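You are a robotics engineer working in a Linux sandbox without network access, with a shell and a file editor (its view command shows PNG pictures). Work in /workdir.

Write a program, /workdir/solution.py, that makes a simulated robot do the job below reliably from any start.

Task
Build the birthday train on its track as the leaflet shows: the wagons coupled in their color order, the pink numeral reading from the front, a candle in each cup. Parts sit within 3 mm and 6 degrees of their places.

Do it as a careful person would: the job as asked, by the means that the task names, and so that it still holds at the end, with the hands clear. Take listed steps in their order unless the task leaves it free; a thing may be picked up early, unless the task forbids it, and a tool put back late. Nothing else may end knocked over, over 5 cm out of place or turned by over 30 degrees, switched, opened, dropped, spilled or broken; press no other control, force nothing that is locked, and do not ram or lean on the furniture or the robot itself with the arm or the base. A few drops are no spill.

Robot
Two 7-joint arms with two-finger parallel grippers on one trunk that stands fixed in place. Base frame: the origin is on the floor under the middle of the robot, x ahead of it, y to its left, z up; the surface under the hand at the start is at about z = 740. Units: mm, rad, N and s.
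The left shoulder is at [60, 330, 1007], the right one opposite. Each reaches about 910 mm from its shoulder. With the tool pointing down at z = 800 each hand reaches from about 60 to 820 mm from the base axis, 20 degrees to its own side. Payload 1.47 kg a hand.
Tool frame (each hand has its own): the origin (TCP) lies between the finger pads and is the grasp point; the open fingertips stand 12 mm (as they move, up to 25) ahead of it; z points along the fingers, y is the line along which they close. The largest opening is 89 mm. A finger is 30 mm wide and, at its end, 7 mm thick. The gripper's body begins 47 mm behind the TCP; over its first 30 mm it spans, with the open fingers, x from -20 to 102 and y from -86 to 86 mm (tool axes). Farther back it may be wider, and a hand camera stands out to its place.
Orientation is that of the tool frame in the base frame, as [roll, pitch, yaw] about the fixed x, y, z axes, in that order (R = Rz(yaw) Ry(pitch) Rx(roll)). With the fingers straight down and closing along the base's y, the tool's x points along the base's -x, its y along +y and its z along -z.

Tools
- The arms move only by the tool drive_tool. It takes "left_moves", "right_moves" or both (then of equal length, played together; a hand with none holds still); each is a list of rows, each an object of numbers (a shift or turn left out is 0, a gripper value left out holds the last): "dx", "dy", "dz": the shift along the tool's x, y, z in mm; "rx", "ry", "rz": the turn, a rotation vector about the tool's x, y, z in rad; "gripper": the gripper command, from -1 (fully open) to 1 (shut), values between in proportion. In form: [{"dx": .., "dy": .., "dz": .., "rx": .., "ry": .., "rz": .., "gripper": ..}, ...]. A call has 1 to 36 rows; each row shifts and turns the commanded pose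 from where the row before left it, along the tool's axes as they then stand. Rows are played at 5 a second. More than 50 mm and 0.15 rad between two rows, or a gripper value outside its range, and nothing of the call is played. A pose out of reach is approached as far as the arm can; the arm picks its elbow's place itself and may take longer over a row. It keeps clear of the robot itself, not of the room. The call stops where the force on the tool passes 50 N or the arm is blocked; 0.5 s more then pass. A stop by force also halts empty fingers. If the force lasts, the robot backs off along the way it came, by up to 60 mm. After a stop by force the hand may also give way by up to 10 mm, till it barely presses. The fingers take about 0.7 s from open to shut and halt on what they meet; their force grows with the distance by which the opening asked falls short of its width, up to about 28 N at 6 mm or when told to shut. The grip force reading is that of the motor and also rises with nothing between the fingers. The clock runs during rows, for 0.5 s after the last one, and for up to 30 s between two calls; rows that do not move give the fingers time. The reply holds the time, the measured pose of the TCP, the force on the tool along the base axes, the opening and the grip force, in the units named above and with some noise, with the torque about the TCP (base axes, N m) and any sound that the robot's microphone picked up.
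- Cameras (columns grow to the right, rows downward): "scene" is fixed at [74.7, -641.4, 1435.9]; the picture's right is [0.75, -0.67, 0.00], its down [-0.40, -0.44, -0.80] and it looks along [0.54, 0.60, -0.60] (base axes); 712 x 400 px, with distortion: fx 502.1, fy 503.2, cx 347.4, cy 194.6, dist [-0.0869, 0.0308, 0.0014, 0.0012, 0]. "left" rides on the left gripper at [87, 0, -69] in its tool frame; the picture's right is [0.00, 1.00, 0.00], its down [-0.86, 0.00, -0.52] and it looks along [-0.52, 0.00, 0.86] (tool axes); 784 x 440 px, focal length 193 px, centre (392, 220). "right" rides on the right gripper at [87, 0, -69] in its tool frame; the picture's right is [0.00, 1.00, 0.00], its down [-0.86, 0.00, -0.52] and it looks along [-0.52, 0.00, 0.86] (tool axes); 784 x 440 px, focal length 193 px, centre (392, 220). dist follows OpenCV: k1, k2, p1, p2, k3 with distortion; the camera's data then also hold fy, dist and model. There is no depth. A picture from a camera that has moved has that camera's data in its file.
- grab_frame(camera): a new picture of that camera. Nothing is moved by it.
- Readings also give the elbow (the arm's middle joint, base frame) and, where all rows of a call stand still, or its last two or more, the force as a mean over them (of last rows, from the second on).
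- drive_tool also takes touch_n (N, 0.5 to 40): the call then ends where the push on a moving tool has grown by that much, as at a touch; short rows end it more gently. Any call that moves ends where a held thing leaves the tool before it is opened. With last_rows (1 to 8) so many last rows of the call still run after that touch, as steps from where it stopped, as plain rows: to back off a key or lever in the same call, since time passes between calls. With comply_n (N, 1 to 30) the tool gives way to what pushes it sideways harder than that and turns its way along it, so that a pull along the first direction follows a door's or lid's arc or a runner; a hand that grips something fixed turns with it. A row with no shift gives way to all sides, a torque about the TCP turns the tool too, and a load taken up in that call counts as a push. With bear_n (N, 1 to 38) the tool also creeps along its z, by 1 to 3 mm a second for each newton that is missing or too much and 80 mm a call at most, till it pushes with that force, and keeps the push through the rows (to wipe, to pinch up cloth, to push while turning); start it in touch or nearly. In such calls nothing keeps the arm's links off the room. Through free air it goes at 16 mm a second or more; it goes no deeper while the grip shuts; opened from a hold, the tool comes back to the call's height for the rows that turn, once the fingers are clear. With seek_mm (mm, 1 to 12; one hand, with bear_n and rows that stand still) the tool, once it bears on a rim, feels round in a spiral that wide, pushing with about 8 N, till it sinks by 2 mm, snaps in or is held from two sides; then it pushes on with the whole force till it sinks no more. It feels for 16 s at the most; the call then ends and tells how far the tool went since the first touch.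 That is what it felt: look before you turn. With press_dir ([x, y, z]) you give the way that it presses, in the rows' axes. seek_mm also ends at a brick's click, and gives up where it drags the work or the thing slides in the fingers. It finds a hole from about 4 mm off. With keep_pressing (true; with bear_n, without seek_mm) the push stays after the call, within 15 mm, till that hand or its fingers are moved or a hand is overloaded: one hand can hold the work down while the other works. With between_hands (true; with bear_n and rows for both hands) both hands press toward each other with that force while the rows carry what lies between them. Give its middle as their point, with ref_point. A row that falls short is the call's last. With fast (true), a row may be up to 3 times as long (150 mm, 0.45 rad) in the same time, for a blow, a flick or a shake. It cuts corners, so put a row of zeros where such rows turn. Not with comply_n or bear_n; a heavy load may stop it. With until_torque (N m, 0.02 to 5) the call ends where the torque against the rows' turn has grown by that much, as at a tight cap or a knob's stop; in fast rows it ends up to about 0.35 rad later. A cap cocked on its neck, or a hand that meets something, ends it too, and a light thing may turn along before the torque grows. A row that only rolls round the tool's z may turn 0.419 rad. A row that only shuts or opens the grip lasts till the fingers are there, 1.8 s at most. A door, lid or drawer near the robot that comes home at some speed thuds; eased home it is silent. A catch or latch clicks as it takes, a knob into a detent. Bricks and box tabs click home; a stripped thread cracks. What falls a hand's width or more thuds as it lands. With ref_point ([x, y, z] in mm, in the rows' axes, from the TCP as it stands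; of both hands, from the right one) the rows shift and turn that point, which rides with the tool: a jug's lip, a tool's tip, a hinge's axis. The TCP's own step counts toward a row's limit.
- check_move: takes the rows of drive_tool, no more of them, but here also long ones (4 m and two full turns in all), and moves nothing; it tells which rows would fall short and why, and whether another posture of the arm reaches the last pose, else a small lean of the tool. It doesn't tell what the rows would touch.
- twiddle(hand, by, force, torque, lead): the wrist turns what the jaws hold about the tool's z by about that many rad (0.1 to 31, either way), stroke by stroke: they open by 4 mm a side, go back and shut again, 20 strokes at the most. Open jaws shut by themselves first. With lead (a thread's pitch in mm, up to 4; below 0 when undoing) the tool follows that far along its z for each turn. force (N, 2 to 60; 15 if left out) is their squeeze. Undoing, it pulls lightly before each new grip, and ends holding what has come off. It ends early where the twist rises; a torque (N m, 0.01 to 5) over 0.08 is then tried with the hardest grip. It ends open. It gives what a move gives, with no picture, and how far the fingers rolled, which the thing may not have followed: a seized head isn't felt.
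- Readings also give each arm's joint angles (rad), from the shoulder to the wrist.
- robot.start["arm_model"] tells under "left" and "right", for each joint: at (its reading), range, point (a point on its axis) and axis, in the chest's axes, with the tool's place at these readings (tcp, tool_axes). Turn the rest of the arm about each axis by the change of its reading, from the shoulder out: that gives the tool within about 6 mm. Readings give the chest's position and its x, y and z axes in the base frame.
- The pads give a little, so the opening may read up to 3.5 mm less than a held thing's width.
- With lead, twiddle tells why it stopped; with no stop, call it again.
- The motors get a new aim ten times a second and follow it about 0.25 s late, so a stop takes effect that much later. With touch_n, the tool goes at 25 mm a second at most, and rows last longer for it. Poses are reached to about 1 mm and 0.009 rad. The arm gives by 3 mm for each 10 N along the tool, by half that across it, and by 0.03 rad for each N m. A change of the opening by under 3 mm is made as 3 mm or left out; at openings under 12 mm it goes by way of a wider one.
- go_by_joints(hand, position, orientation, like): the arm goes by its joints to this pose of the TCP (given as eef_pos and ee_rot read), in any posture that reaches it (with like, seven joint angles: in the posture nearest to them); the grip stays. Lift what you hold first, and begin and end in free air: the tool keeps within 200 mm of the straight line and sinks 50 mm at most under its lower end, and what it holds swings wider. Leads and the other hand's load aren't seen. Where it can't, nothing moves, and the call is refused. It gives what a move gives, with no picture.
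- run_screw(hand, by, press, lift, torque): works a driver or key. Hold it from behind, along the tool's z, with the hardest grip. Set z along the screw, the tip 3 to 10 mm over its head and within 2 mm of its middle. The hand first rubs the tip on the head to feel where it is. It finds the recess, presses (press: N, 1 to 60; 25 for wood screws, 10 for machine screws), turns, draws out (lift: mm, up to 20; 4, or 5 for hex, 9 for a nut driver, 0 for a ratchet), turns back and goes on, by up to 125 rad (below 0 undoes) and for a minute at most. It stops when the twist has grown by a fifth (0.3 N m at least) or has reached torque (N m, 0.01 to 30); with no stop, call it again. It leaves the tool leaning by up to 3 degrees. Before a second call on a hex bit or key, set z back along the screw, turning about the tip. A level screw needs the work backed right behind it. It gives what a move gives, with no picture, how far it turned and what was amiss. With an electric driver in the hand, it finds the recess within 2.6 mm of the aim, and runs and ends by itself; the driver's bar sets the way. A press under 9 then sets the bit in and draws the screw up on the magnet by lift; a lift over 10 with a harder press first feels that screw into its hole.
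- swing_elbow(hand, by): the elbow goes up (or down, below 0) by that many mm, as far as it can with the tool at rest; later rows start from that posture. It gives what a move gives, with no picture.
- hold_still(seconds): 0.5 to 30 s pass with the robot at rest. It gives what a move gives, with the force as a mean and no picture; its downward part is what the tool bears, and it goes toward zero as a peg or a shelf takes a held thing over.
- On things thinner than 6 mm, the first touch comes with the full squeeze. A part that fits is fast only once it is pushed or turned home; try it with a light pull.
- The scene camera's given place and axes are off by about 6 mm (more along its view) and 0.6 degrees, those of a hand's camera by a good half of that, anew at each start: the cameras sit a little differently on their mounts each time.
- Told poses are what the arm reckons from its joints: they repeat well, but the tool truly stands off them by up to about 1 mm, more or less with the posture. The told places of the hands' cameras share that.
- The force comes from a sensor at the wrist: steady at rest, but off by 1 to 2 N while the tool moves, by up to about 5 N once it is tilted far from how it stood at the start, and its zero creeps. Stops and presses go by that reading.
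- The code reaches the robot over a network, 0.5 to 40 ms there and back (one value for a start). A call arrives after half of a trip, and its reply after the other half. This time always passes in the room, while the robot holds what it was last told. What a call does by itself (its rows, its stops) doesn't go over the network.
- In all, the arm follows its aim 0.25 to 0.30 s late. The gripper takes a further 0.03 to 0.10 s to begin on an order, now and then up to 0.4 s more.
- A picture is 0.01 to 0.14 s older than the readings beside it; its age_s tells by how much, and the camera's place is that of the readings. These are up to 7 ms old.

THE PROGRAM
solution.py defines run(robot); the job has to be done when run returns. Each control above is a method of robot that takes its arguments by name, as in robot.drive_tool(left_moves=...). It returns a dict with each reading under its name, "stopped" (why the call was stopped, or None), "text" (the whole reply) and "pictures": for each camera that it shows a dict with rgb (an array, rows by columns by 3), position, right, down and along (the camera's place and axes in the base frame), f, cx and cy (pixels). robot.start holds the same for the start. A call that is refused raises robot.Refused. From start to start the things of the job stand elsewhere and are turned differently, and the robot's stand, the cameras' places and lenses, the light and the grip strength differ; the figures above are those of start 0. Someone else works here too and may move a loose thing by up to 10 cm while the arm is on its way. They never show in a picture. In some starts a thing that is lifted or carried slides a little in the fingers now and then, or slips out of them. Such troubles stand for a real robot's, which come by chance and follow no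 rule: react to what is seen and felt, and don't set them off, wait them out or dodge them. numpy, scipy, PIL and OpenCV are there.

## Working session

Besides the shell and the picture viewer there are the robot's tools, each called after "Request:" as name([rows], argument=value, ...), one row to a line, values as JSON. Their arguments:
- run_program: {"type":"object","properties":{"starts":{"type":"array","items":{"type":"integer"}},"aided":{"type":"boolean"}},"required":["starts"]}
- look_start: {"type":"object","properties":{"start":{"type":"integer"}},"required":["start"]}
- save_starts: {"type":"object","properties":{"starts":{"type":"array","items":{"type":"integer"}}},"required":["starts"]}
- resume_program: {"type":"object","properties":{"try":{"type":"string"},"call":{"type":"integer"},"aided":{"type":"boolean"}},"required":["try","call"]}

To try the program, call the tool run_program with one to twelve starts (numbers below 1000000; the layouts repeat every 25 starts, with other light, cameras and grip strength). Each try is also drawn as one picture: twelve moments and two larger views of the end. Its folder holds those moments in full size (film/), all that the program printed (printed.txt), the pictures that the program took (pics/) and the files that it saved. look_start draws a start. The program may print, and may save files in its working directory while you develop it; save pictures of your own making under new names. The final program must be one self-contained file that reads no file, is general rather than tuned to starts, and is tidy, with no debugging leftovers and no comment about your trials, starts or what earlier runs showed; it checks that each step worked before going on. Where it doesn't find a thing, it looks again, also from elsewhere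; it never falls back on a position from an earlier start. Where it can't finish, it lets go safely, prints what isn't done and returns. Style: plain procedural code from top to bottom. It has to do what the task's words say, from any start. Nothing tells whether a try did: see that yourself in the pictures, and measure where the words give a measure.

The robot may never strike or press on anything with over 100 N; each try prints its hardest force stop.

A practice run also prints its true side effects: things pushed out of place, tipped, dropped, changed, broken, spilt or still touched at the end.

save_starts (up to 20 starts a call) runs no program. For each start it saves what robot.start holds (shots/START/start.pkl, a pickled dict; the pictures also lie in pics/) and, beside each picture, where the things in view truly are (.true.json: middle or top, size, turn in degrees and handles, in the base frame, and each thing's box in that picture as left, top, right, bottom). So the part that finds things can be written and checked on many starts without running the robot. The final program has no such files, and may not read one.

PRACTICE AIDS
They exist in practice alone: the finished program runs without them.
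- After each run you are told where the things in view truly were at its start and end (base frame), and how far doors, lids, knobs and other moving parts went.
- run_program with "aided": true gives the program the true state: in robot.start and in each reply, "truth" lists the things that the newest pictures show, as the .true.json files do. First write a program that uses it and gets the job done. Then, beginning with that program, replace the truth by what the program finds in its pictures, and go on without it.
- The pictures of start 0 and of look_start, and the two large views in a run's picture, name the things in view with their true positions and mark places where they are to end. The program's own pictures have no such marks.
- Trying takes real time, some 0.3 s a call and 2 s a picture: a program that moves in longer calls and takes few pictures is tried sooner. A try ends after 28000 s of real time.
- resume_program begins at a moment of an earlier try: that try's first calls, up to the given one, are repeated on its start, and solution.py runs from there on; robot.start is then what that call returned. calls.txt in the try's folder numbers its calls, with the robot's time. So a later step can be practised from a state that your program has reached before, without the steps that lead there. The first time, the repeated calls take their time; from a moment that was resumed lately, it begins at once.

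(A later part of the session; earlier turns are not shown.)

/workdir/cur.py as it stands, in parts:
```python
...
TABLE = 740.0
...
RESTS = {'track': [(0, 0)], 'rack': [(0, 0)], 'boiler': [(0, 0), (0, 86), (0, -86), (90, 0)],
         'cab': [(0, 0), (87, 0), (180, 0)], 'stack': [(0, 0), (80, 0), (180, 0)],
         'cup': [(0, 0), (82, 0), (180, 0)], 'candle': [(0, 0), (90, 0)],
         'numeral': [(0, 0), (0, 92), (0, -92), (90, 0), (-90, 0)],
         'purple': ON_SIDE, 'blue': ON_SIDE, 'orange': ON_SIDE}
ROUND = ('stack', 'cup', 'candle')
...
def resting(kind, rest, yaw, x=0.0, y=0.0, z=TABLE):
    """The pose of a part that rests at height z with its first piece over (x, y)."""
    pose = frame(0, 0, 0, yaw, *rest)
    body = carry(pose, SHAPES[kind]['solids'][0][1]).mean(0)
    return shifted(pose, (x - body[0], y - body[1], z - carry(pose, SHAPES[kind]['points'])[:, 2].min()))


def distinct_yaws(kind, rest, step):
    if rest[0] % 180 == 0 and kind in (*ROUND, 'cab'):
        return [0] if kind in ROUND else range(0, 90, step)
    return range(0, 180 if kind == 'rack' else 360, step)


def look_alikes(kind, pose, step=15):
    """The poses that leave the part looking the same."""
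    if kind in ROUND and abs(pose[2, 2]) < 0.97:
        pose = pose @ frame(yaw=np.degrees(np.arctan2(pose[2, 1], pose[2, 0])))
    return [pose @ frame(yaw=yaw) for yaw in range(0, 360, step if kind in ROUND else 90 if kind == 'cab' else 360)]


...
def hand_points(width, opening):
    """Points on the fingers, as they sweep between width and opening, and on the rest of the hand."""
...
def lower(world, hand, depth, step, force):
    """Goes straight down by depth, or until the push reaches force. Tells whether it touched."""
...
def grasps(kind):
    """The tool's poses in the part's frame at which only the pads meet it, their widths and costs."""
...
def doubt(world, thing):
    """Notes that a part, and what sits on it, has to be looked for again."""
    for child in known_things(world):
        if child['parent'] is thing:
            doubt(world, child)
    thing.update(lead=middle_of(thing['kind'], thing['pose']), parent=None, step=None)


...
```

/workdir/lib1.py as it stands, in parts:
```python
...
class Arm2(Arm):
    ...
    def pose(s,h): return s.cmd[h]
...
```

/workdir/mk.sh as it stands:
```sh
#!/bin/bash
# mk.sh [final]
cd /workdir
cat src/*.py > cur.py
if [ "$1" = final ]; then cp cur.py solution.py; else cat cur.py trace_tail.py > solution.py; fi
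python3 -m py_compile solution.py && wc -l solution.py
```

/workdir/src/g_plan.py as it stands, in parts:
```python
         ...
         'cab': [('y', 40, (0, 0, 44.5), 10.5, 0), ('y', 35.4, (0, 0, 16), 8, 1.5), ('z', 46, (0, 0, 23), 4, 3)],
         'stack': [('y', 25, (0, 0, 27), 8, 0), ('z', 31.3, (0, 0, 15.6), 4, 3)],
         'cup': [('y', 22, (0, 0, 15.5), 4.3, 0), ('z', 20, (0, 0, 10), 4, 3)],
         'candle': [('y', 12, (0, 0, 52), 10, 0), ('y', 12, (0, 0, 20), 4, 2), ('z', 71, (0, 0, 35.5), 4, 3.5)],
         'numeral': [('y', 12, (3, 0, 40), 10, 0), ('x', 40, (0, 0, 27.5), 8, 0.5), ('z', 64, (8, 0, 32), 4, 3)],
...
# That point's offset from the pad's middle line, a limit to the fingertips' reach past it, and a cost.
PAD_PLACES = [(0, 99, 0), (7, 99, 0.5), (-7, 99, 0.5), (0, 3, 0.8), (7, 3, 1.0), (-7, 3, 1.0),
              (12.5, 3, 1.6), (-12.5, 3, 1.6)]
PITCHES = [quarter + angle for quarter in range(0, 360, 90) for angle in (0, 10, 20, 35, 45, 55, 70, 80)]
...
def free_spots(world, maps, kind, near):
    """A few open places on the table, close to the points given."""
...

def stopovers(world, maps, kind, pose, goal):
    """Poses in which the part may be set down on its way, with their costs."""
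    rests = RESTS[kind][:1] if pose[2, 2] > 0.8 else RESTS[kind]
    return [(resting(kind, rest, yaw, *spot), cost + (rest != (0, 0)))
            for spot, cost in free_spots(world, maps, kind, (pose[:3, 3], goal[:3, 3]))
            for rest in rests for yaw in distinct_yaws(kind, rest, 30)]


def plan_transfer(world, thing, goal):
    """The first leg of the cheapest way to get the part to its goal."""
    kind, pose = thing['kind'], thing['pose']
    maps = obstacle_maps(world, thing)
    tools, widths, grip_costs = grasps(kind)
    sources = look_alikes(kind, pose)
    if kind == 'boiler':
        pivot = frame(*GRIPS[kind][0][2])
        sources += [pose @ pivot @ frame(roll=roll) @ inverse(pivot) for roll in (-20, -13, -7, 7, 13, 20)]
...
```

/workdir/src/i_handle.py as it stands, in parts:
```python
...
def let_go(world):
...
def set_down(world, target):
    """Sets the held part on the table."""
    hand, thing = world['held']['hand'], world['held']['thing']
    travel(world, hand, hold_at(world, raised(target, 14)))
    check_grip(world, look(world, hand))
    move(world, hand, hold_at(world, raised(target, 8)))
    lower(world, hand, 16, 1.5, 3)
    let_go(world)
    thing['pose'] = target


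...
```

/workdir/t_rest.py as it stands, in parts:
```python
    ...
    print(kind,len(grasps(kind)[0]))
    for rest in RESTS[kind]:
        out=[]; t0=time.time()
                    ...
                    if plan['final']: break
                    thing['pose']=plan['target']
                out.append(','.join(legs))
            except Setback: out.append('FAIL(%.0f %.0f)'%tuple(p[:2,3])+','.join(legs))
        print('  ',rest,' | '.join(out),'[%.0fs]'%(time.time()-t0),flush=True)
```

```bash
cd /workdir && cat src/b_camera.py src/c_fit.py src/d_search.py
```

```text
# ---------------------------------------------------------------- pictures

CAMERA_MOUNT = frame(86, 0, -70) @ frame(pitch=-31.06) @ frame(yaw=90)
# Straight stretches of one half of the open gripper's outline, in the tool frame.
GRIPPER_OUTLINE = np.array([
    [14.61, 47.41, 11.16, 14.60, 51.67, 11.16], [15.59, 51.51, 9.52, 15.60, 51.53, -3.55],
    [7.47, 58.51, -1.08, 7.50, 58.56, -22.39], [12.02, 44.48, 10.83, -7.69, 44.49, 10.82],
    [-14.72, 44.60, 6.95, -14.72, 44.59, -22.72], [7.26, 65.81, -34.79, 7.26, 75.67, -44.60],
    [23.87, 34.17, -47.04, 23.87, 38.26, -47.75], [23.87, 38.86, -47.89, 23.87, 42.95, -49.44],
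    [23.86, 43.35, -49.66, 23.86, 45.94, -51.41], [23.86, 46.40, -51.74, 23.86, 47.89, -53.85],
    [23.86, 48.02, -54.21, 23.86, 48.60, -56.25], [23.86, 10.28, -46.58, 23.83, 28.05, -46.73]])
TABLE_SAMPLES = np.array(list(itertools.product(range(200, 800, 12), range(-540, 540, 12), [TABLE])))
TABLE_GREY = np.array([104.0, 112.0, 122.0])
# From which hue to which, and the least saturation.
HUES = {'red': (-15, 9, 0.42), 'orange': (10, 32, 0.45), 'wood': (26, 48, 0.17), 'gold': (22, 58, 0.5),
        'yellow': (36, 60, 0.42), 'teal': (160, 202, 0.35), 'blue': (206, 232, 0.38),
        'purple': (242, 285, 0.28), 'pink': (300, 343, 0.24)}


def project(view, points):
    local = (points - view['pose'][:3, 3]) @ view['pose'][:3, :3]
    return view['centre'] + view['f'] * local[..., :2] / np.maximum(local[..., 2:], 1.0)


def ray_point(view, pixel, z):
    """Where the ray through this pixel comes down to height z."""
    ray = view['pose'][:3, :3] @ np.append((pixel - view['centre']) / view['f'], 1)
    return view['pose'][:3, 3] + ray * (z - view['pose'][2, 3]) / min(ray[2], -1e-3)


def lookup(image, pixels):
    """The image's values at these pixels, zero outside of it."""
    pixels = np.asarray(pixels, np.float32).reshape(len(pixels), -1, 2)
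    return cv2.remap(image, pixels, None, cv2.INTER_NEAREST)


def fill(image, pixels, value):
    hull = cv2.convexHull(np.clip(pixels * 16, -1e6, 1e6).astype(np.int32))
    cv2.fillConvexPoly(image, hull, value, shift=4)


def silhouette(view, model, pose, grow, colours=None):
    mask = np.zeros(view['rgb'].shape[:2], np.uint8)
    for colour, points in model['solids']:
        if colours is None or colour in colours:
            fill(mask, project(view, carry(pose, points)), 1)
    return cv2.dilate(mask, np.ones((2 * grow + 1,) * 2, np.uint8))


def sort_colours(rgb):
    hue, saturation, value = cv2.split(cv2.cvtColor(cv2.GaussianBlur(rgb, (0, 0), 0.6), cv2.COLOR_RGB2HSV))
    masks = {name: ((hue - lo) % 360 < hi - lo) & (saturation > pale) & (value > 16)
             for name, (lo, hi, pale) in HUES.items()}
    masks['gold'] |= masks['wood'] & (cv2.dilate(masks['gold'].astype(np.uint8), None) > 0)
    masks['wood'] &= saturation < 0.66
    masks['black'] = (value < 62) & (saturation * value < 24)
    masks['white'] = (value > 75) & (saturation < 0.17) & ((saturation < 0.07) | (hue < 130))
    masks['table'] = (abs(hue - 212) < 17) & (abs(saturation - 0.19) < 0.09) & (value > 55) & (value < 175)
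    return {name: mask.astype(np.uint8) for name, mask in masks.items()}


def make_view(picture, tool, mount, gap):
    """A picture with its camera's pose, balanced on the table's grey and sorted into colours."""
    view = dict(pose=tool @ mount, tool=tool, f=picture['f'], centre=np.array([picture['cx'], picture['cy']]) - 0.5,
                rgb=np.asarray(picture['rgb'], np.float32), gripper=gripper_shape(gap))
    view['open'] = 1 - silhouette(view, view['gripper'], tool, 3)
    view['open'][:3] = view['open'][-3:] = view['open'][:, :3] = view['open'][:, -3:] = 0
    pixels = project(view, TABLE_SAMPLES)
    pixels = pixels[lookup(view['open'], pixels)[:, 0] > 0]
    if len(pixels) > 20:
        view['rgb'] = view['rgb'] * (TABLE_GREY / np.median(lookup(view['rgb'], pixels)[:, 0], 0)).astype(np.float32)
    view['colours'] = sort_colours(view['rgb'])
    return view


# ---------------------------------------------------------------- fitting a shape to edges

TRIALS = np.random.default_rng(0).standard_normal((3000, 6)) * np.linspace(0, 1.3, 3000)[:, None] ** 0.25


def hidden(model, pose, points, eye, own=None):
    """Which points lie inside or behind the model, as seen from eye; own is each point's own piece."""
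    points, eye = carry(inverse(pose), points), carry(inverse(pose), eye)
    slope = (eye - points) @ model['planes'][:, :3].T
    reach = (model['planes'][:, 3] + 0.1 - points @ model['planes'][:, :3].T) / np.where(slope == 0, 1e-9, slope)
    enter = np.maximum.reduceat(np.where(slope < 0, reach, 0), model['first'], axis=1)
    leave = np.minimum.reduceat(np.where(slope >= 0, reach, 1), model['first'], axis=1)
    crossed = leave > np.maximum(enter, 0)
    if own is not None:
        crossed &= own[:, None] != np.arange(crossed.shape[1])
    return crossed.any(1)


def image_normals(view, points, tangents):
    along = project(view, points + 0.1 * tangents) - project(view, points)
    return unit(along)[:, ::-1] * [-1, 1], length(along) / 0.1


def seen_edges(view, model, pose, others):
    """Points along the model's edges that this view can see, with their outward normals in the picture."""
    eye = view['pose'][:3, 3]
    sight = unit(carry(inverse(pose), eye) - (model['a'] + model['b']) / 2)
    facing, other = (sight * model['face']).sum(1), (sight * model['other']).sum(1)
    border = (facing > 0) != (other > 0)
    shown = border | (model['sharp'] & (facing > 0.12) & (other > 0.12))
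    spans = length(model['b'] - model['a']) * shown * np.where(model['colour'] == 'wood', 0.25, 1)
    ends = np.cumsum(spans)
    step = max(2 * length(eye - pose[:3, 3]) / view['f'], ends[-1] / 700)
    marks = np.arange(step / 2, ends[-1], step)
    edge = np.searchsorted(ends, marks)
    runs = (model['b'] - model['a'])[edge]
    points = carry(pose, model['b'][edge] - runs * ((ends[edge] - marks) / spans[edge])[:, None])
    pixels = project(view, points)
    normals, stretch = image_normals(view, points, unit(runs) @ pose[:3, :3].T)
    outward = project(view, points + 0.1 * (model['face'] + model['other'])[edge] @ pose[:3, :3].T) - pixels
    normals *= np.where((normals * outward).sum(1) < 0, -1, 1)[:, None]
    keep = (abs(pixels - view['centre']) < view['centre'] - 6).all(1) & (stretch > 0.1)
    keep &= ~hidden(model, pose, points, eye, model['piece'][edge])
    for other_model, other_pose in [(view['gripper'], view['tool']), *others]:
        if length(carry(other_pose, other_model['middle']) - eye) - other_model['radius'] < length(points - eye).max():
            keep[keep] = ~hidden(other_model, other_pose, points[keep], eye)
    return points[keep], normals[keep], model['colour'][edge][keep], border[edge][keep]


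def edge_profiles(view, pixels, normals, reach):
    """The picture's contrast across each point, every half pixel from -reach to reach."""
    offsets = np.arange(-reach, reach + 0.1, 0.5)
    grid = pixels[:, None] + offsets[:, None] * normals[:, None]
    along = normals[:, None, ::-1] * [-1, 1]
    strips = [cv2.remap(view['rgb'], (grid + side * along).astype(np.float32), None, cv2.INTER_CUBIC,
                        borderMode=cv2.BORDER_REPLICATE) for side in (-0.8, 0, 0.8)]
    return 2 * length(gaussian_filter1d(np.mean(strips, 0), 1.2, axis=1, order=1)), grid


def nearest_peaks(contrast, appeal, radius):
    """The offset of the most likely edge within radius of each profile's middle, and its contrast."""
    middle = contrast.shape[1] // 2
    offsets = (np.arange(1, 2 * middle) - middle) / 2
    peak = (contrast[:, 1:-1] > contrast[:, :-2]) & (contrast[:, 1:-1] >= contrast[:, 2:]) & (abs(offsets) <= radius)
    merit = peak * appeal[:, 1:-1] * np.exp(-(offsets / radius) ** 2)
    best, rows = merit.argmax(1), np.arange(len(contrast))
    before, at, after = (contrast[rows, best + i] for i in range(3))
    fraction = 0.25 * (before - after) / np.minimum(before - 2 * at + after, -1e-6)
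    return offsets[best] + np.clip(fraction, -0.5, 0.5), at * (merit.max(1) > 0)


def pixel_gains(view, points, normals, pivot):
    """How far each point moves along its normal for a shift of the shape, and for a turn about pivot."""
    axes = view['pose'][:3, :3]
    local = (points - view['pose'][:3, 3]) @ axes
    toward = -(normals * local[:, :2]).sum(1) / local[:, 2]
    gain = view['f'] / local[:, 2:] * (np.column_stack([normals, toward]) @ axes.T)
    return np.hstack([gain, np.cross(points - pivot, gain)])


def edge_evidence(views, model, pose, others, pivot, reach):
    """Contrast, colour match, gains and border flags of all seen edge points, or None if few are seen."""
    found = []
    for view in views:
        points, normals, colours, border = seen_edges(view, model, pose, others)
        if len(points) < 8:
            continue
        contrast, grid = edge_profiles(view, project(view, points), normals, reach)
        match = np.ones_like(contrast)
        for colour in set(colours[border]):
            chosen = border & (colours == colour)
            match[chosen] = lookup(view['colours'][colour], grid[chosen] - 1.5 * normals[chosen, None])
        found.append((contrast, match, pixel_gains(view, points, normals, pivot), border))
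    return [np.concatenate(column) for column in zip(*found)] or None


def fit(views, kind, guess, spread, others=(), about=None):
    """The pose that best explains the edges, and the share of the outline that bears it out.

    spread tells how far the guess may be off, in mm along and degrees round the axes
    of the pose 'about' (by default the base axes, at the part's origin).
    """
    model, pose = SHAPES[kind], guess
    about = frame(*guess[:3, 3]) if about is None else about
    pivot = about[:3, 3]
    scale = np.kron(np.eye(2), about[:3, :3]) * np.append(spread[:3], np.radians(spread[3:]))
    state = np.zeros(6)
    for search, radius in ((1.0, 18), (0.25, 6), (0, 2.5), (0, 1.5), (0, 1.5)):
        evidence = edge_evidence(views, model, pose, others, pivot + scale[:3] @ state, int(radius) + 3)
        if evidence is None:
            return guess, 0.0
        contrast, match, gains, border = evidence
        gains = gains @ scale
        appeal = np.sqrt(np.minimum(contrast, 30) / 30) * (0.4 + 0.6 * match)
        if search:
            steps = TRIALS * search
            index = np.rint(2 * gains @ steps.T + appeal.shape[1] // 2).astype(int).clip(0, appeal.shape[1] - 1)
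            merit = np.take_along_axis(gaussian_filter1d(appeal, 0.5 + search, axis=1), index, 1).mean(0)
            state = state + steps[(merit - 0.003 * ((state + steps) ** 2).sum(1)).argmax()]
        else:
            offsets, strength = nearest_peaks(contrast, appeal, radius)
            step = np.zeros(6)
            for _ in range(4):
                misses = offsets - gains @ step
                weights = np.clip((strength - 2) / 12, 0, 1) / (1 + (misses / (0.3 * radius)) ** 2)
                weighted = gains.T * weights
                step = np.linalg.solve(weighted @ gains + np.eye(6), weighted @ offsets - state)
            state = state + step
        pose = shifted(turned(guess, scale[3:] @ state, pivot), scale[:3] @ state)
    agrees = (strength > 3) & (abs(misses) < 0.9)
    coloured = match[:, match.shape[1] // 2 - 2:match.shape[1] // 2 + 1].max(1) > 0
    return pose, float((agrees * (0.4 + 0.6 * coloured))[border].sum() / max(border.sum(), 12))


def calibrate(pictures):
    """Where the camera truly sits on the hand, from the outline of the open gripper in these pictures."""
    stretches = np.vstack([GRIPPER_OUTLINE, GRIPPER_OUTLINE * [1, -1, 1, 1, -1, 1]])
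    runs = np.repeat(stretches[:, 3:] - stretches[:, :3], 8, 0)
    points = np.repeat(stretches[:, :3], 8, 0) + runs * np.resize(np.arange(0.5, 8) / 8, len(runs))[:, None]
    view = dict(pose=CAMERA_MOUNT, f=pictures[0]['f'], centre=np.array([pictures[0]['cx'], pictures[0]['cy']]) - 0.5,
                rgb=np.mean([picture['rgb'] for picture in pictures], 0).astype(np.float32))
    dark = cv2.GaussianBlur(np.minimum(view['rgb'].mean(2), 70), (0, 0), 1.5)
    slopes = np.dstack([cv2.Sobel(dark, -1, 1, 0), cv2.Sobel(dark, -1, 0, 1)])
    shifts = np.array(list(itertools.product(np.arange(-14, 14.1), repeat=3)))
    across = lookup(slopes, project(view, points - shifts[:, None])) * image_normals(view, points, unit(runs))[0]
    state = np.append(shifts[abs(across.sum(2)).mean(1).argmax()], np.zeros(3))
    stiffness = np.diag([0.0025] * 3 + [1600.0] * 3)
    for radius in (4, 3, 2, 1.5, 1.5, 1.5):
        view['pose'] = shifted(turned(CAMERA_MOUNT, state[3:], CAMERA_MOUNT[:3, 3]), state[:3])
        pixels, normals = project(view, points), image_normals(view, points, unit(runs))[0]
        contrast = edge_profiles(view, pixels, normals, 7)[0]
        offsets, strength = nearest_peaks(contrast, np.sqrt(contrast), radius)
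        gains = -pixel_gains(view, points, normals, view['pose'][:3, 3])
        weighted = gains.T * (strength > 6) * (pixels[:, 1] < 435) / (1 + (offsets / (0.25 * radius)) ** 2)
        state += np.linalg.solve(weighted @ gains + stiffness, weighted @ offsets - stiffness @ state)
    mount = shifted(turned(CAMERA_MOUNT, state[3:], CAMERA_MOUNT[:3, 3]), state[:3])
    return mount, float(((strength > 6) & (abs(offsets) < 0.7)).mean())


# ---------------------------------------------------------------- searching for a part

ALIKE = {'gold': ('gold', 'yellow', 'orange'), 'wood': ('wood', 'gold', 'yellow', 'orange'),
         'yellow': ('yellow', 'gold'), 'orange': ('orange', 'gold', 'red')}


def unexplained(view, colour, others):
    """Pixels that show neither the gripper nor a known thing's piece of about this colour."""
    mask = view['open'].copy()
    for model, pose in others:
        if (carry(pose, model['middle']) - view['pose'][:3, 3]) @ view['pose'][:3, 2] > 30:
            mask &= 1 - silhouette(view, model, pose, 2, ALIKE.get(colour, (colour,)))
    return mask


def blob_places(views, kind, masks, tumbled):
    """Where blobs of about the colour and size of the part's first piece lie.

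    That is just over the table, or for a tumbled part at the height on which the views agree.
    """
    colour, corners = SHAPES[kind]['solids'][0]
    sides = np.sort(np.ptp(corners, axis=0))
    coloured = [view['colours'][colour] & mask for view, mask in zip(views, masks)]
    blurred = [cv2.blur(pixels * np.float32(1), (9, 9)) for pixels in coloured] if tumbled else []
    heights = range(6, 110, 2) if tumbled else [corners[:, 2].mean() * 0.8]
    places = []
    for view, pixels in zip(views, coloured):
        _, _, stats, centres = cv2.connectedComponentsWithStats(pixels)
        for area, centre in zip(stats[1:, 4], centres[1:]):
            if area < 8:
                continue
            ray = np.array([ray_point(view, centre, TABLE + height) for height in heights])
            support = sum((lookup(blur, project(other, ray))[:, 0] for other, blur in zip(views, blurred)
                           if other is not view), np.zeros(len(ray)))
            place = ray[gaussian_filter1d(support, 3).argmax()]
            sight = place - view['pose'][:3, 3]
            size = area * (sight @ view['pose'][:3, 2]) ** 3 / length(sight) / view['f'] ** 2 / (sides[1] * sides[2])
            if 0.15 < size < 6 and length(sight) < 750 and (support.max() > 0.4 or not tumbled):
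                places.append((length(sight) / np.sqrt(min(size, 0.8)), *place))
    kept = []
    for _, *place in sorted(places):
        if all(length(np.subtract(place, other)) > 14 for other in kept):
            kept.append(np.array(place))
    return kept


def window(view, kind, mask, place):
    """A small copy of the part's colours round a place, with the camera that goes with it."""
    model = SHAPES[kind]
    reach = min(model['radius'], 130) + 24
    cube = place + np.array(list(itertools.product((-reach, reach), (-reach, reach), (-20, 40))))
    pixels = project(view, cube).clip(-60, np.array(mask.shape[::-1]) + 60)
    corner, extent = pixels.min(0), np.maximum(np.ptp(pixels, axis=0), 8)
    zoom = min(1.0, (60 + reach / 2) / extent.max())
    colours = list(dict.fromkeys(colour for colour, _ in model['solids']))
    layers = np.dstack([view['colours'][colour] & mask for colour in colours[:3]] + [mask]).astype(np.float32)
    if zoom < 0.7:
        layers = cv2.blur(layers, (round(1 / zoom),) * 2)
    layers = cv2.warpAffine(layers, np.column_stack([np.eye(2), -corner]) * zoom, tuple((extent * zoom).astype(int) + 1))
    return dict(pose=view['pose'], f=view['f'] * zoom, centre=(view['centre'] - corner) * zoom,
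                colours=colours[:3], layers=layers)


def likeness(patch, kind, pose, slack):
    """How well the shape covers its colours when moved by up to slack mm: (hits, area, best pose)."""
    model, eye, layers = SHAPES[kind], patch['pose'][:3, 3], patch['layers']
    labels = np.zeros(layers.shape[:2], np.uint8)
    solids = [(colour, carry(pose, points)) for colour, points in model['solids'] if colour in patch['colours']]
    for colour, points in sorted(solids, key=lambda solid: (solid[0] != 'wood', -length(solid[1].mean(0) - eye))):
        fill(labels, project(patch, points), 1 + patch['colours'].index(colour))
    halo = (cv2.dilate(labels, np.ones((7, 7), np.uint8)) > 0) & (labels == 0)
    stencil = [(labels == i + 1) - 0.7 * halo * (i == 0 or colour != 'black')
               for i, colour in enumerate(patch['colours'])]
    middle = carry(pose, model['solids'][0][1]).mean(0)
    margin = int(np.clip(slack * patch['f'] / length(middle - eye), 1, 14))
    padded = cv2.copyMakeBorder(layers, margin, margin, margin, margin, cv2.BORDER_CONSTANT)
    hits = cv2.matchTemplate(padded, np.dstack(stencil + [-0.3 * (labels > 0)]).astype(np.float32), cv2.TM_CCORR)
    row, column = np.unravel_index(hits.argmax(), hits.shape)
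    seen = (padded[row:row + labels.shape[0], column:column + labels.shape[1], -1] * (labels > 0)).sum()
    moved = ray_point(patch, project(patch, middle) + [column - margin, row - margin], middle[2])
    whole = max((labels > 0).sum(), 1)
    return (hits.max() + 0.3 * seen) / max(seen, 0.75 * whole), seen / whole, shifted(pose, moved - middle)


def resting_poses(kind, place):
    """For each way to rest on the table, the part's poses at this place."""
    return [[resting(kind, rest, yaw, *place[:2]) for yaw in distinct_yaws(kind, rest, 15)] for rest in RESTS[kind]]


def tumbled_poses(kind, place):
    """The part turned every way round this place."""
    poses = np.tile(np.eye(4), (300 if kind in ROUND else 500 if kind == 'cab' else 1600, 1, 1))
    poses[:, :3, :3] = Rotation.from_quat(TRIALS[-len(poses):, :4]).as_matrix()
    return frame(*place) @ poses @ frame(*-SHAPES[kind]['solids'][0][1].mean(0))


def best_pose(views, masks, kind, place, others, tumbled):
    """The score and pose of the best match for the part at about this place."""
    def merit(index):
        ring = place + SHAPES[kind]['solids'][0][1].std(0).max() * TRIALS[-60:, :3] * [1, 1, 0.5]
        return lookup(views[index]['open'], project(views[index], ring)).mean() ** 3 / length(
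            place - views[index]['pose'][:3, 3])

    def cover(pose, slack):
        trials = [likeness(patch, kind, pose, slack) for patch in patches]
        return np.average([trial[0] for trial in trials], weights=[trial[1] ** 2 + 1e-3 for trial in trials])

    ranked = sorted(range(len(views)), key=merit, reverse=True)
    chosen = [index for index in ranked[:3] if merit(index) > 0.5 * merit(ranked[0])]
    if not chosen:
        return 0.0, None
    patches = [window(views[index], kind, masks[index], place) for index in chosen]
    leaders = []
    for poses in [tumbled_poses(kind, place)] if tumbled else resting_poses(kind, place):
        trials = best_first([likeness(patches[0], kind, pose, 20) for pose in poses])[:80 if tumbled else 5]
        leaders += best_first([(cover(pose, 6), pose) for _, _, pose in trials])[:8 if tumbled else 2]
    results = [(0.0, None)]
    for rough, pose in leaders:
        if rough > max(best_first(leaders)[0][0] - 0.2, 0.15):
            upright = pose[2, 2] > 0.999 and not tumbled
            tilt = 0.05 if upright else 6
            for spread in [(4, 4, 4, 12, 12, 12)] * tumbled + [(3, 3, 0.7 if upright else 1.7, tilt, tilt, 7)]:
                pose, quality = fit([views[index] for index in chosen], kind, pose, spread, others)
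            sunk = max(TABLE - 2.5 - carry(pose, SHAPES[kind]['points'])[:, 2].min(), 0)
            results.append((0.5 * cover(pose, 2) + 0.5 * quality + 0.03 * upright - 0.02 * (tumbled + sunk), pose))
    return best_first(results)[0]


def best_first(results):
    return sorted(results, key=lambda result: -result[0])


def search(views, kind, others, allowed, tumbled=False):
    """Scores and poses, best first, of the parts of this kind that the views show where allowed(place) holds."""
    masks = [unexplained(view, SHAPES[kind]['solids'][0][0], others) for view in views]
    places = [place for place in blob_places(views, kind, masks, tumbled) if allowed(place)]
    found = []
    for score, pose in best_first([best_pose(views, masks, kind, place, others, tumbled) for place in places]):
        if score > 0.25 and all(length(middle_of(kind, pose) - middle_of(kind, other)) > 20 for _, other in found):
            found.append((score, pose))
    return found
```

```bash
cd /workdir && python3 - <<'E'
import re
p='src/g_plan.py'; s=open(p).read()
s=s.replace("""         'stack': [('y', 25, (0, 0, 27), 8, 0), ('z', 31.3, (0, 0, 15.6), 4, 3)],
         'cup': [('y', 22, (0, 0, 15.5), 4.3, 0), ('z', 20, (0, 0, 10), 4, 3)],
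""","""         'stack': [('y', 25, (0, 0, 27), 8, 0), ('y', 15.5, (0, 0, 2), 4, 2), ('z', 31.3, (0, 0, 15.6), 4, 3)],
         'cup': [('y', 22, (0, 0, 15.5), 4.3, 0), ('y', 22, (0, 0, 18), 2.5, 1.5), ('y', 16.2, (0, 0, 1), 1.5, 2),
                 ('z', 20, (0, 0, 10), 4, 3)],
""")
s=s.replace("""PAD_PLACES = [(0, 99, 0), (7, 99, 0.5), (-7, 99, 0.5), (0, 3, 0.8), (7, 3, 1.0), (-7, 3, 1.0),
              (12.5, 3, 1.6), (-12.5, 3, 1.6)]""","""PAD_PLACES = [(0, 99, 0), (7, 99, 0.5), (-7, 99, 0.5), (0, 3, 0.8), (4.5, 3, 0.9), (-4.5, 3, 0.9),
              (8, 3, 1.1), (-8, 3, 1.1), (12.5, 3, 1.6), (-12.5, 3, 1.6)]""")
open(p,'w').write(s)
E
./mk.sh; cat dev.py | head -20; export OMP_NUM_THREADS=1; (timeout 500 python3 t_rest.py cup > /tmp/a.txt &) ; timeout 500 python3 t_rest.py stack candle; sleep 20; cat /tmp/a.txt
```

```text
1647 solution.py
import sys, pickle, glob, time, importlib.util, os
def build(out='/workdir/cur.py'):
    open(out,'w').write(''.join(open(f).read() for f in sorted(glob.glob('/workdir/src/*.py'))))
build()
from cur import *
import cur
from vt import tile
def tool_of(p):
    st=p['state']; h=p['hand']; r,pi,y=np.degrees(st[h+'_ee_rot']); return frame(*st[h+'_eef_pos'],y,pi,r)
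NAME={'train track':'track','engine boiler':'boiler','smoke stack':'stack','engine cab':'cab','purple wagon':'purple','blue wagon':'blue','orange wagon':'orange','number four':'numeral','candle cup':'cup','birthday candle':'candle'}
def truth_poses(T):
    out=[]
    for t in T:
        k=NAME.get(t['name'])
        if k is None: continue
        dx={'track':-165,'purple':1.2,'blue':1.2,'orange':1.2,'boiler':2.5}.get(k,0)
        out.append((k,frame(*t['centre'][:2],746 if k=='candle' else 740,t['yaw'])@frame(dx)))
    c=np.array([P[:3,3] for k,P in out if k=='candle']); d=c[-1]-c[0]
    if len(c)==4: out.append(('rack',frame(*c.mean(0)[:2],740,np.degrees(np.arctan2(d[1],d[0])))))
    return out
stack 1588
   (0, 0) r25:20>20 | l25:0>0 | l25:0>0 | l25:0>0 | l25:0>0 | l25:0>0 | l25:0>0 | l25:0>0 [1s]
   (80, 0) l25:35>45 | l25:35>45 | l25:25>55 | l25:35>45 | FAIL(706 186) | l25:35>45 | l25:35>45 | r25:35>45 [5s]
   (180, 0) FAIL(620 317) | FAIL(375 -18) | FAIL(637 436) | FAIL(743 167) | FAIL(684 -300) | FAIL(331 339) | FAIL(488 -191) | FAIL(389 -108) [38s]
candle 1920
   (0, 0) r12:0>0 | r12:0>0 | r12:0>0 | l12:0>0 | r12:0>0 | r12:0>0 | l12:0>0 | r12:0>0 [3s]
   (90, 0) r12:35>55 | l12:45>45 | l12:45>45 | r12:35>55 | l12:0>0,l12:45>45 | l12:35>55 | r12:0>0,r12:35>55 | r12:0>0,l12:45>45 [19s]
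cup 2192
   (0, 0) r22:10>10 | r22:0>0 | l22:0>0 | r22:0>0 | l22:0>0 | l22:0>0 | l22:0>0 | l22:0>0 [3s]
   (82, 0) r22:47>35,l22:0>0 | l22:47>35,l22:0>0 | l22:27>55,l22:0>0 | l22:47>35,l22:0>0 | l22:2>2,l22:47>35,l22:0>0 | r22:47>35,r22:0>0 | l22:47>35,l22:0>0 | r22:27>55,l22:0>0 [59s]
```

```bash
cd /workdir && cat /tmp/a.txt; cat > /tmp/d.py <<'E'
import sys; sys.path.insert(0,'/workdir')
from t_rest import *
for kind in ('stack','cup'):
    tools,widths,costs=grasps(kind)
    def ok(rest):
        out=np.full(len(tools),-99.)
        for al in look_alikes(kind,resting(kind,rest,0,500,0),30):
            T=al@tools
            tilt=np.degrees(np.arccos((-T[:,2,2]).clip(-1,1)))
            for w in set(widths):
                i=np.nonzero((widths==w)&(tilt<62)&(abs(T[:,2,1])<0.55))[0]
                if len(i)==0: continue
                f,b=hand_points(round(w),round(w+9))
                z=lambda pts:(pts@T[i,:3,:3].transpose(0,2,1)+T[i,None,:3,3])[...,2].min(1)-TABLE
                out[i]=np.maximum(out[i],np.minimum(z(f),z(b)-4))
        return out
    R=[ok(r) for r in RESTS[kind]]
    for a,b in ((0,1),(1,2),(0,2)):
        m=np.minimum(R[a],R[b]); idx=np.argsort(-m)[:5]
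        print(kind,RESTS[kind][a],RESTS[kind][b],[(widths[i],round(R[a][i],1),round(R[b][i],1),round(costs[i],1)) for i in idx])
E
OMP_NUM_THREADS=1 python3 /tmp/d.py
```

```text
cup 2192
   (0, 0) r22:10>10 | r22:0>0 | l22:0>0 | r22:0>0 | l22:0>0 | l22:0>0 | l22:0>0 | l22:0>0 [3s]
   (82, 0) r22:47>35,l22:0>0 | l22:47>35,l22:0>0 | l22:27>55,l22:0>0 | l22:47>35,l22:0>0 | l22:2>2,l22:47>35,l22:0>0 | r22:47>35,r22:0>0 | l22:47>35,l22:0>0 | r22:27>55,l22:0>0 [59s]
   (180, 0) FAIL(620 317) | FAIL(375 -18) | FAIL(637 436) | FAIL(743 167) | FAIL(684 -300) | FAIL(331 339) | FAIL(488 -191) | FAIL(389 -108) [54s]
stack (0, 0) (80, 0) [(np.float64(25.0), np.float64(14.6), np.float64(9.2), np.float64(1.6)), (np.float64(25.0), np.float64(14.6), np.float64(9.2), np.float64(1.6)), (np.float64(25.0), np.float64(8.5), np.float64(9.0), np.float64(1.6)), (np.float64(25.0), np.float64(8.5), np.float64(9.0), np.float64(1.6)), (np.float64(25.0), np.float64(8.3), np.float64(6.5), np.float64(1.1))]
stack (80, 0) (180, 0) [(np.float64(15.5), np.float64(-1.8), np.float64(-1.4), np.float64(2.9)), (np.float64(15.5), np.float64(-1.8), np.float64(-1.4), np.float64(2.9)), (np.float64(15.5), np.float64(1.0), np.float64(-3.9), np.float64(3.1)), (np.float64(15.5), np.float64(-0.4), np.float64(-3.9), np.float64(2.5)), (np.float64(15.5), np.float64(-0.4), np.float64(-3.9), np.float64(2.5))]
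stack (0, 0) (180, 0) [(np.float64(25.0), np.float64(19.0), np.float64(-99.0), np.float64(0.0)), (np.float64(25.0), np.float64(19.0), np.float64(-99.0), np.float64(0.5)), (np.float64(25.0), np.float64(19.0), np.float64(-99.0), np.float64(0.5)), (np.float64(25.0), np.float64(24.0), np.float64(-99.0), np.float64(0.8)), (np.float64(25.0), np.float64(24.0), np.float64(-99.0), np.float64(0.9))]
cup (0, 0) (82, 0) [(np.float64(22.0), np.float64(3.0), np.float64(4.0), np.float64(2.0)), (np.float64(22.0), np.float64(3.0), np.float64(4.0), np.float64(2.0)), (np.float64(22.0), np.float64(3.9), np.float64(2.7), np.float64(1.5)), (np.float64(22.0), np.float64(3.9), np.float64(2.7), np.float64(2.3)), (np.float64(22.0), np.float64(3.9), np.float64(2.7), np.float64(2.3))]
cup (82, 0) (180, 0) [(np.float64(16.2), np.float64(-4.1), np.float64(-4.8), np.float64(3.6)), (np.float64(16.2), np.float64(-4.1), np.float64(-4.8), np.float64(3.6)), (np.float64(16.2), np.float64(-7.3), np.float64(-4.3), np.float64(2.9)), (np.float64(16.2), np.float64(-7.3), np.float64(-4.3), np.float64(2.9)), (np.float64(16.2), np.float64(-3.7), np.float64(-7.5), np.float64(2.0))]
cup (0, 0) (180, 0) [(np.float64(22.0), np.float64(11.2), np.float64(-99.0), np.float64(0.0)), (np.float64(22.0), np.float64(11.2), np.float64(-99.0), np.float64(0.5)), (np.float64(22.0), np.float64(11.2), np.float64(-99.0), np.float64(0.5)), (np.float64(22.0), np.float64(12.5), np.float64(-99.0), np.float64(0.8)), (np.float64(22.0), np.float64(12.5), np.float64(-99.0), np.float64(0.9))]
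```

```bash
cd /workdir && cat >> /tmp/d.py <<'E'
    for i in np.nonzero((widths<17)&(R[1]>-50)&(R[2]>-50))[0][::2]:
        print(P(tools[i]),round(R[1][i],1),round(R[2][i],1),costs[i])
E
OMP_NUM_THREADS=1 python3 /tmp/d.py | grep -v np.float | head -80
```

```text
(12.9 0.0 -15.6 | y180.0 p55.0 r-0.0) -24.3 20.0 2.5
(15.2 0.0 -14.1 | y180.0 p55.0 r-0.0) -21.8 18.6 2.9
(13.2 0.0 -17.0 | y180.0 p55.0 r-0.0) -24.3 21.4 3.1
(10.6 0.0 -20.7 | y180.0 p55.0 r-0.0) -27.5 25.1 3.6
(12.9 -0.0 -15.6 | y0.0 p-55.0 r-0.0) -9.8 -13.7 2.5
(20.3 -0.0 -6.8 | y0.0 p-55.0 r-0.0) -1.0 -22.5 2.9
(22.4 -0.0 -3.9 | y0.0 p-55.0 r-0.0) 1.5 -25.4 3.1
(24.9 -0.0 -0.2 | y0.0 p-55.0 r-0.0) 4.7 -29.1 3.6
(14.6 0.0 -12.6 | y180.0 p45.0 r-0.0) -39.8 15.5 2.0
(19.6 0.0 -7.7 | y180.0 p45.0 r-0.0) -34.1 10.6 2.5
(12.2 0.0 -16.5 | y180.0 p45.0 r-0.0) -42.9 19.4 2.9
(9.7 0.0 -19.0 | y180.0 p45.0 r-0.0) -45.8 21.9 3.1
(6.5 0.0 -22.2 | y180.0 p45.0 r-0.0) -49.5 25.0 3.6
(14.6 -0.0 -12.6 | y0.0 p-45.0 r-0.0) -6.1 1.0 2.0
(9.7 -0.0 -17.6 | y0.0 p-45.0 r-0.0) -11.8 6.0 2.5
(18.5 -0.0 -10.2 | y0.0 p-45.0 r-0.0) -1.8 -1.4 2.9
(21.0 -0.0 -7.7 | y0.0 p-45.0 r-0.0) 1.0 -3.9 3.1
(24.2 -0.0 -4.5 | y0.0 p-45.0 r-0.0) 4.7 -7.1 3.6
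(-14.6 0.0 -12.6 | y180.0 p-45.0 r-0.0) -6.1 1.0 2.0
(-9.7 0.0 -17.6 | y180.0 p-45.0 r-0.0) -11.8 6.0 2.5
(-18.5 0.0 -10.2 | y180.0 p-45.0 r-0.0) -1.8 -1.4 2.9
(-21.0 0.0 -7.7 | y180.0 p-45.0 r-0.0) 1.0 -3.9 3.1
(-24.2 0.0 -4.5 | y180.0 p-45.0 r-0.0) 4.7 -7.1 3.6
(-14.6 -0.0 -12.6 | y0.0 p45.0 r-0.0) -39.8 15.5 2.0
(-19.6 -0.0 -7.7 | y0.0 p45.0 r-0.0) -34.1 10.6 2.5
(-12.2 -0.0 -16.5 | y0.0 p45.0 r-0.0) -42.9 19.4 2.9
(-9.7 -0.0 -19.0 | y0.0 p45.0 r-0.0) -45.8 21.9 3.1
(-6.5 -0.0 -22.2 | y0.0 p45.0 r-0.0) -49.5 25.0 3.6
(-12.9 0.0 -15.6 | y180.0 p-55.0 r-0.0) -9.8 -13.7 2.5
(-20.3 0.0 -6.8 | y180.0 p-55.0 r-0.0) -1.0 -22.5 2.9
(-22.4 0.0 -3.9 | y180.0 p-55.0 r-0.0) 1.5 -25.4 3.1
(-24.9 0.0 -0.2 | y180.0 p-55.0 r-0.0) 4.7 -29.1 3.6
(-12.9 -0.0 -15.6 | y0.0 p55.0 r0.0) -24.3 20.0 2.5
(-15.2 -0.0 -14.1 | y0.0 p55.0 r0.0) -21.8 18.6 2.9
(-13.2 -0.0 -17.0 | y0.0 p55.0 r0.0) -24.3 21.4 3.1
(-10.6 -0.0 -20.7 | y0.0 p55.0 r0.0) -27.5 25.1 3.6
(19.0 0.0 -12.3 | y180.0 p55.0 r-0.0) -12.7 5.4 2.0
(23.0 0.0 -6.6 | y180.0 p55.0 r-0.0) -7.9 -0.3 2.5
(21.6 0.0 -8.6 | y180.0 p55.0 r-0.0) -9.6 1.8 2.9
(11.8 0.0 -22.5 | y180.0 p55.0 r-0.0) -21.2 15.7 3.6
(19.0 -0.0 -12.3 | y0.0 p-55.0 r-0.0) -2.1 -28.3 2.0
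(15.0 -0.0 -18.0 | y0.0 p-55.0 r-0.0) -6.9 -22.6 2.5
(21.6 -0.0 -8.6 | y0.0 p-55.0 r-0.0) 1.0 -32.0 2.9
(26.2 -0.0 -2.1 | y0.0 p-55.0 r-0.0) 6.4 -38.5 3.6
(16.4 0.0 -15.4 | y180.0 p45.0 r-0.0) -33.7 7.0 2.0
(21.3 0.0 -10.4 | y180.0 p45.0 r-0.0) -28.1 2.0 2.5
(13.2 0.0 -18.6 | y180.0 p45.0 r-0.0) -37.2 10.2 2.9
(10.7 0.0 -21.1 | y180.0 p45.0 r-0.0) -40.0 12.6 3.1
(7.6 0.0 -24.2 | y180.0 p45.0 r-0.0) -43.6 15.8 3.6
(16.4 -0.0 -15.4 | y0.0 p-45.0 r-0.0) -3.7 -7.5 2.0
(11.4 -0.0 -20.3 | y0.0 p-45.0 r-0.0) -9.3 -2.5 2.5
(19.6 -0.0 -12.2 | y0.0 p-45.0 r-0.0) -0.1 -10.7 2.9
(22.1 -0.0 -9.7 | y0.0 p-45.0 r-0.0) 2.7 -13.1 3.1
(25.2 -0.0 -6.6 | y0.0 p-45.0 r-0.0) 6.3 -16.3 3.6
(-16.4 0.0 -15.4 | y180.0 p-45.0 r-0.0) -3.7 -7.5 2.0
(-11.4 0.0 -20.3 | y180.0 p-45.0 r-0.0) -9.3 -2.5 2.5
(-19.6 0.0 -12.2 | y180.0 p-45.0 r-0.0) -0.1 -10.7 2.9
(-22.1 0.0 -9.7 | y180.0 p-45.0 r-0.0) 2.7 -13.1 3.1
(-25.2 0.0 -6.6 | y180.0 p-45.0 r-0.0) 6.3 -16.3 3.6
(-16.4 -0.0 -15.4 | y0.0 p45.0 r-0.0) -33.7 7.0 2.0
(-21.3 -0.0 -10.4 | y0.0 p45.0 r-0.0) -28.1 2.0 2.5
(-13.2 -0.0 -18.6 | y0.0 p45.0 r-0.0) -37.2 10.2 2.9
(-10.7 -0.0 -21.1 | y0.0 p45.0 r-0.0) -40.0 12.6 3.1
(-7.6 -0.0 -24.2 | y0.0 p45.0 r-0.0) -43.6 15.8 3.6
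(-19.0 0.0 -12.3 | y180.0 p-55.0 r-0.0) -2.1 -28.3 2.0
(-15.0 0.0 -18.0 | y180.0 p-55.0 r-0.0) -6.9 -22.6 2.5
(-21.6 0.0 -8.6 | y180.0 p-55.0 r-0.0) 1.0 -32.0 2.9
(-26.2 0.0 -2.1 | y180.0 p-55.0 r-0.0) 6.4 -38.5 3.6
(-19.0 -0.0 -12.3 | y0.0 p55.0 r0.0) -12.7 5.4 2.0
(-23.0 -0.0 -6.6 | y0.0 p55.0 r0.0) -7.9 -0.3 2.5
(-21.6 -0.0 -8.6 | y0.0 p55.0 r0.0) -9.6 1.8 2.9
(-11.8 -0.0 -22.5 | y0.0 p55.0 r0.0) -21.2 15.7 3.6
```

```bash
cd /workdir && python3 - <<'E'
p='src/g_plan.py'; s=open(p).read()
old=s[s.index('def stopovers'):s.index('def plan_transfer')]
new='''def stopovers(world, maps, kind, pose, goal):
    """Poses in which the part may be set down on its way, with their costs.

    A small part that stands on its head is let go just over the table, so that it falls on its side.
    """
    rests = [(rest, TABLE) for rest in RESTS[kind][:1 if pose[2, 2] > 0.8 else None]]
    if kind in ROUND and pose[2, 2] < -0.8:
        rests[1:] = [((105, 0), TABLE + 8)]
    return [(resting(kind, rest, yaw, *spot, z), cost + (rest != (0, 0)))
            for spot, cost in free_spots(world, maps, kind, (pose[:3, 3], goal[:3, 3]))
            for rest, z in rests for yaw in distinct_yaws(kind, rest, 30)]


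'''
s=s.replace(old,new); open(p,'w').write(s)
p='src/i_handle.py'; s=open(p).read()
s=s.replace('''    lower(world, hand, 16, 1.5, 3)
    let_go(world)
    thing['pose'] = target
''','''    lower(world, hand, 20, 1.5, 3)
    let_go(world)
    thing['pose'] = target
    if target[2, 2] < 0.999:
        doubt(world, thing)
''')
open(p,'w').write(s)
p='t_rest.py'; s=open(p).read()
s=s.replace("thing['pose']=plan['target']\n","thing['pose']=plan['target']\n                    if kind in ROUND and plan['target'][2,2]<-0.1: thing['pose']=resting(kind,RESTS[kind][1],rng.uniform(0,360),*plan['target'][:2,3])\n")
s=s.replace("for rest in RESTS[kind]:","for rest in RESTS[kind][1:]:")
open(p,'w').write(s)
E
./mk.sh; export OMP_NUM_THREADS=1; (timeout 500 python3 t_rest.py cup > /tmp/a.txt &) ; timeout 500 python3 t_rest.py stack purple; sleep 60; cat /tmp/a.txt
```

```text
1654 solution.py
stack 1588
   (80, 0) r25:25>55 | r25:37>45 | l25:10>10,l25:35>45 | r25:35>45 | l25:37>45 | l25:25>55 | l25:nan>0,l25:35>45 | l25:25>55 [9s]
   (180, 0) l16:35>40,l25:35>45 | r16:35>40,l25:35>45 | l16:35>40,l25:35>45 | l16:35>40,l25:10>10,l25:35>45 | r16:35>40,r25:35>45 | r16:35>40,r25:35>45 | l16:35>40,l25:35>45 | l16:35>40,r25:35>45 [36s]
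purple 740
   (0, 90) l80:55>35 | l80:35>55,l40:0>0 | r80:35>55,l40:0>0 | r80:45>45,l40:0>0 | l80:45>45,l40:0>0 | l80:55>35 | r80:10>10,l80:55>35 | l80:55>35 [9s]
   (0, -90) l80:35>55 | l80:35>55 | r80:35>55 | r80:10>10,r80:35>55 | l80:35>55 | l80:10>10,r80:35>55 | r80:10>10,r80:35>55 | r80:35>55 [8s]
   (0, 180) l80:55>35,l80:55>35 | r80:10>10,l80:55>35,r80:35>55 | l80:55>35,l80:55>35 | l80:55>35,l80:55>35 | l80:10>10,l80:55>35,r80:35>55 | r80:20>20,l80:55>35,r80:35>55 | l80:55>35,l80:55>35 | l80:10>10,r80:55>35,r80:35>55 [16s]
cup 2192
   (82, 0) r22:12>12,r22:47>35,r22:0>0 | r22:2>2,l22:47>35,r22:0>0 | l22:8>8,l22:47>35,l22:0>0 | l22:47>35,r22:0>0 | l22:27>55,l22:0>0 | l22:27>55,l22:0>0 | l22:2>2,l22:47>35,l22:0>0 | l22:27>55,l22:0>0 [71s]
   (180, 0) FAIL(358 128) | FAIL(607 434) | FAIL(621 367) | FAIL(430 353) | FAIL(710 191) | FAIL(396 314) | FAIL(341 369) | FAIL(304 152) [40s]/workdir/t_rest.py:37: RuntimeWarning: invalid value encountered in arccos
  legs.append('%s%.0f:%.0f>%.0f'%(plan['hand'][0],plan['width'],np.degrees(np.arccos(-T[2,2])),np.degrees(np.arccos(min(1,-G[2,2])))))
```

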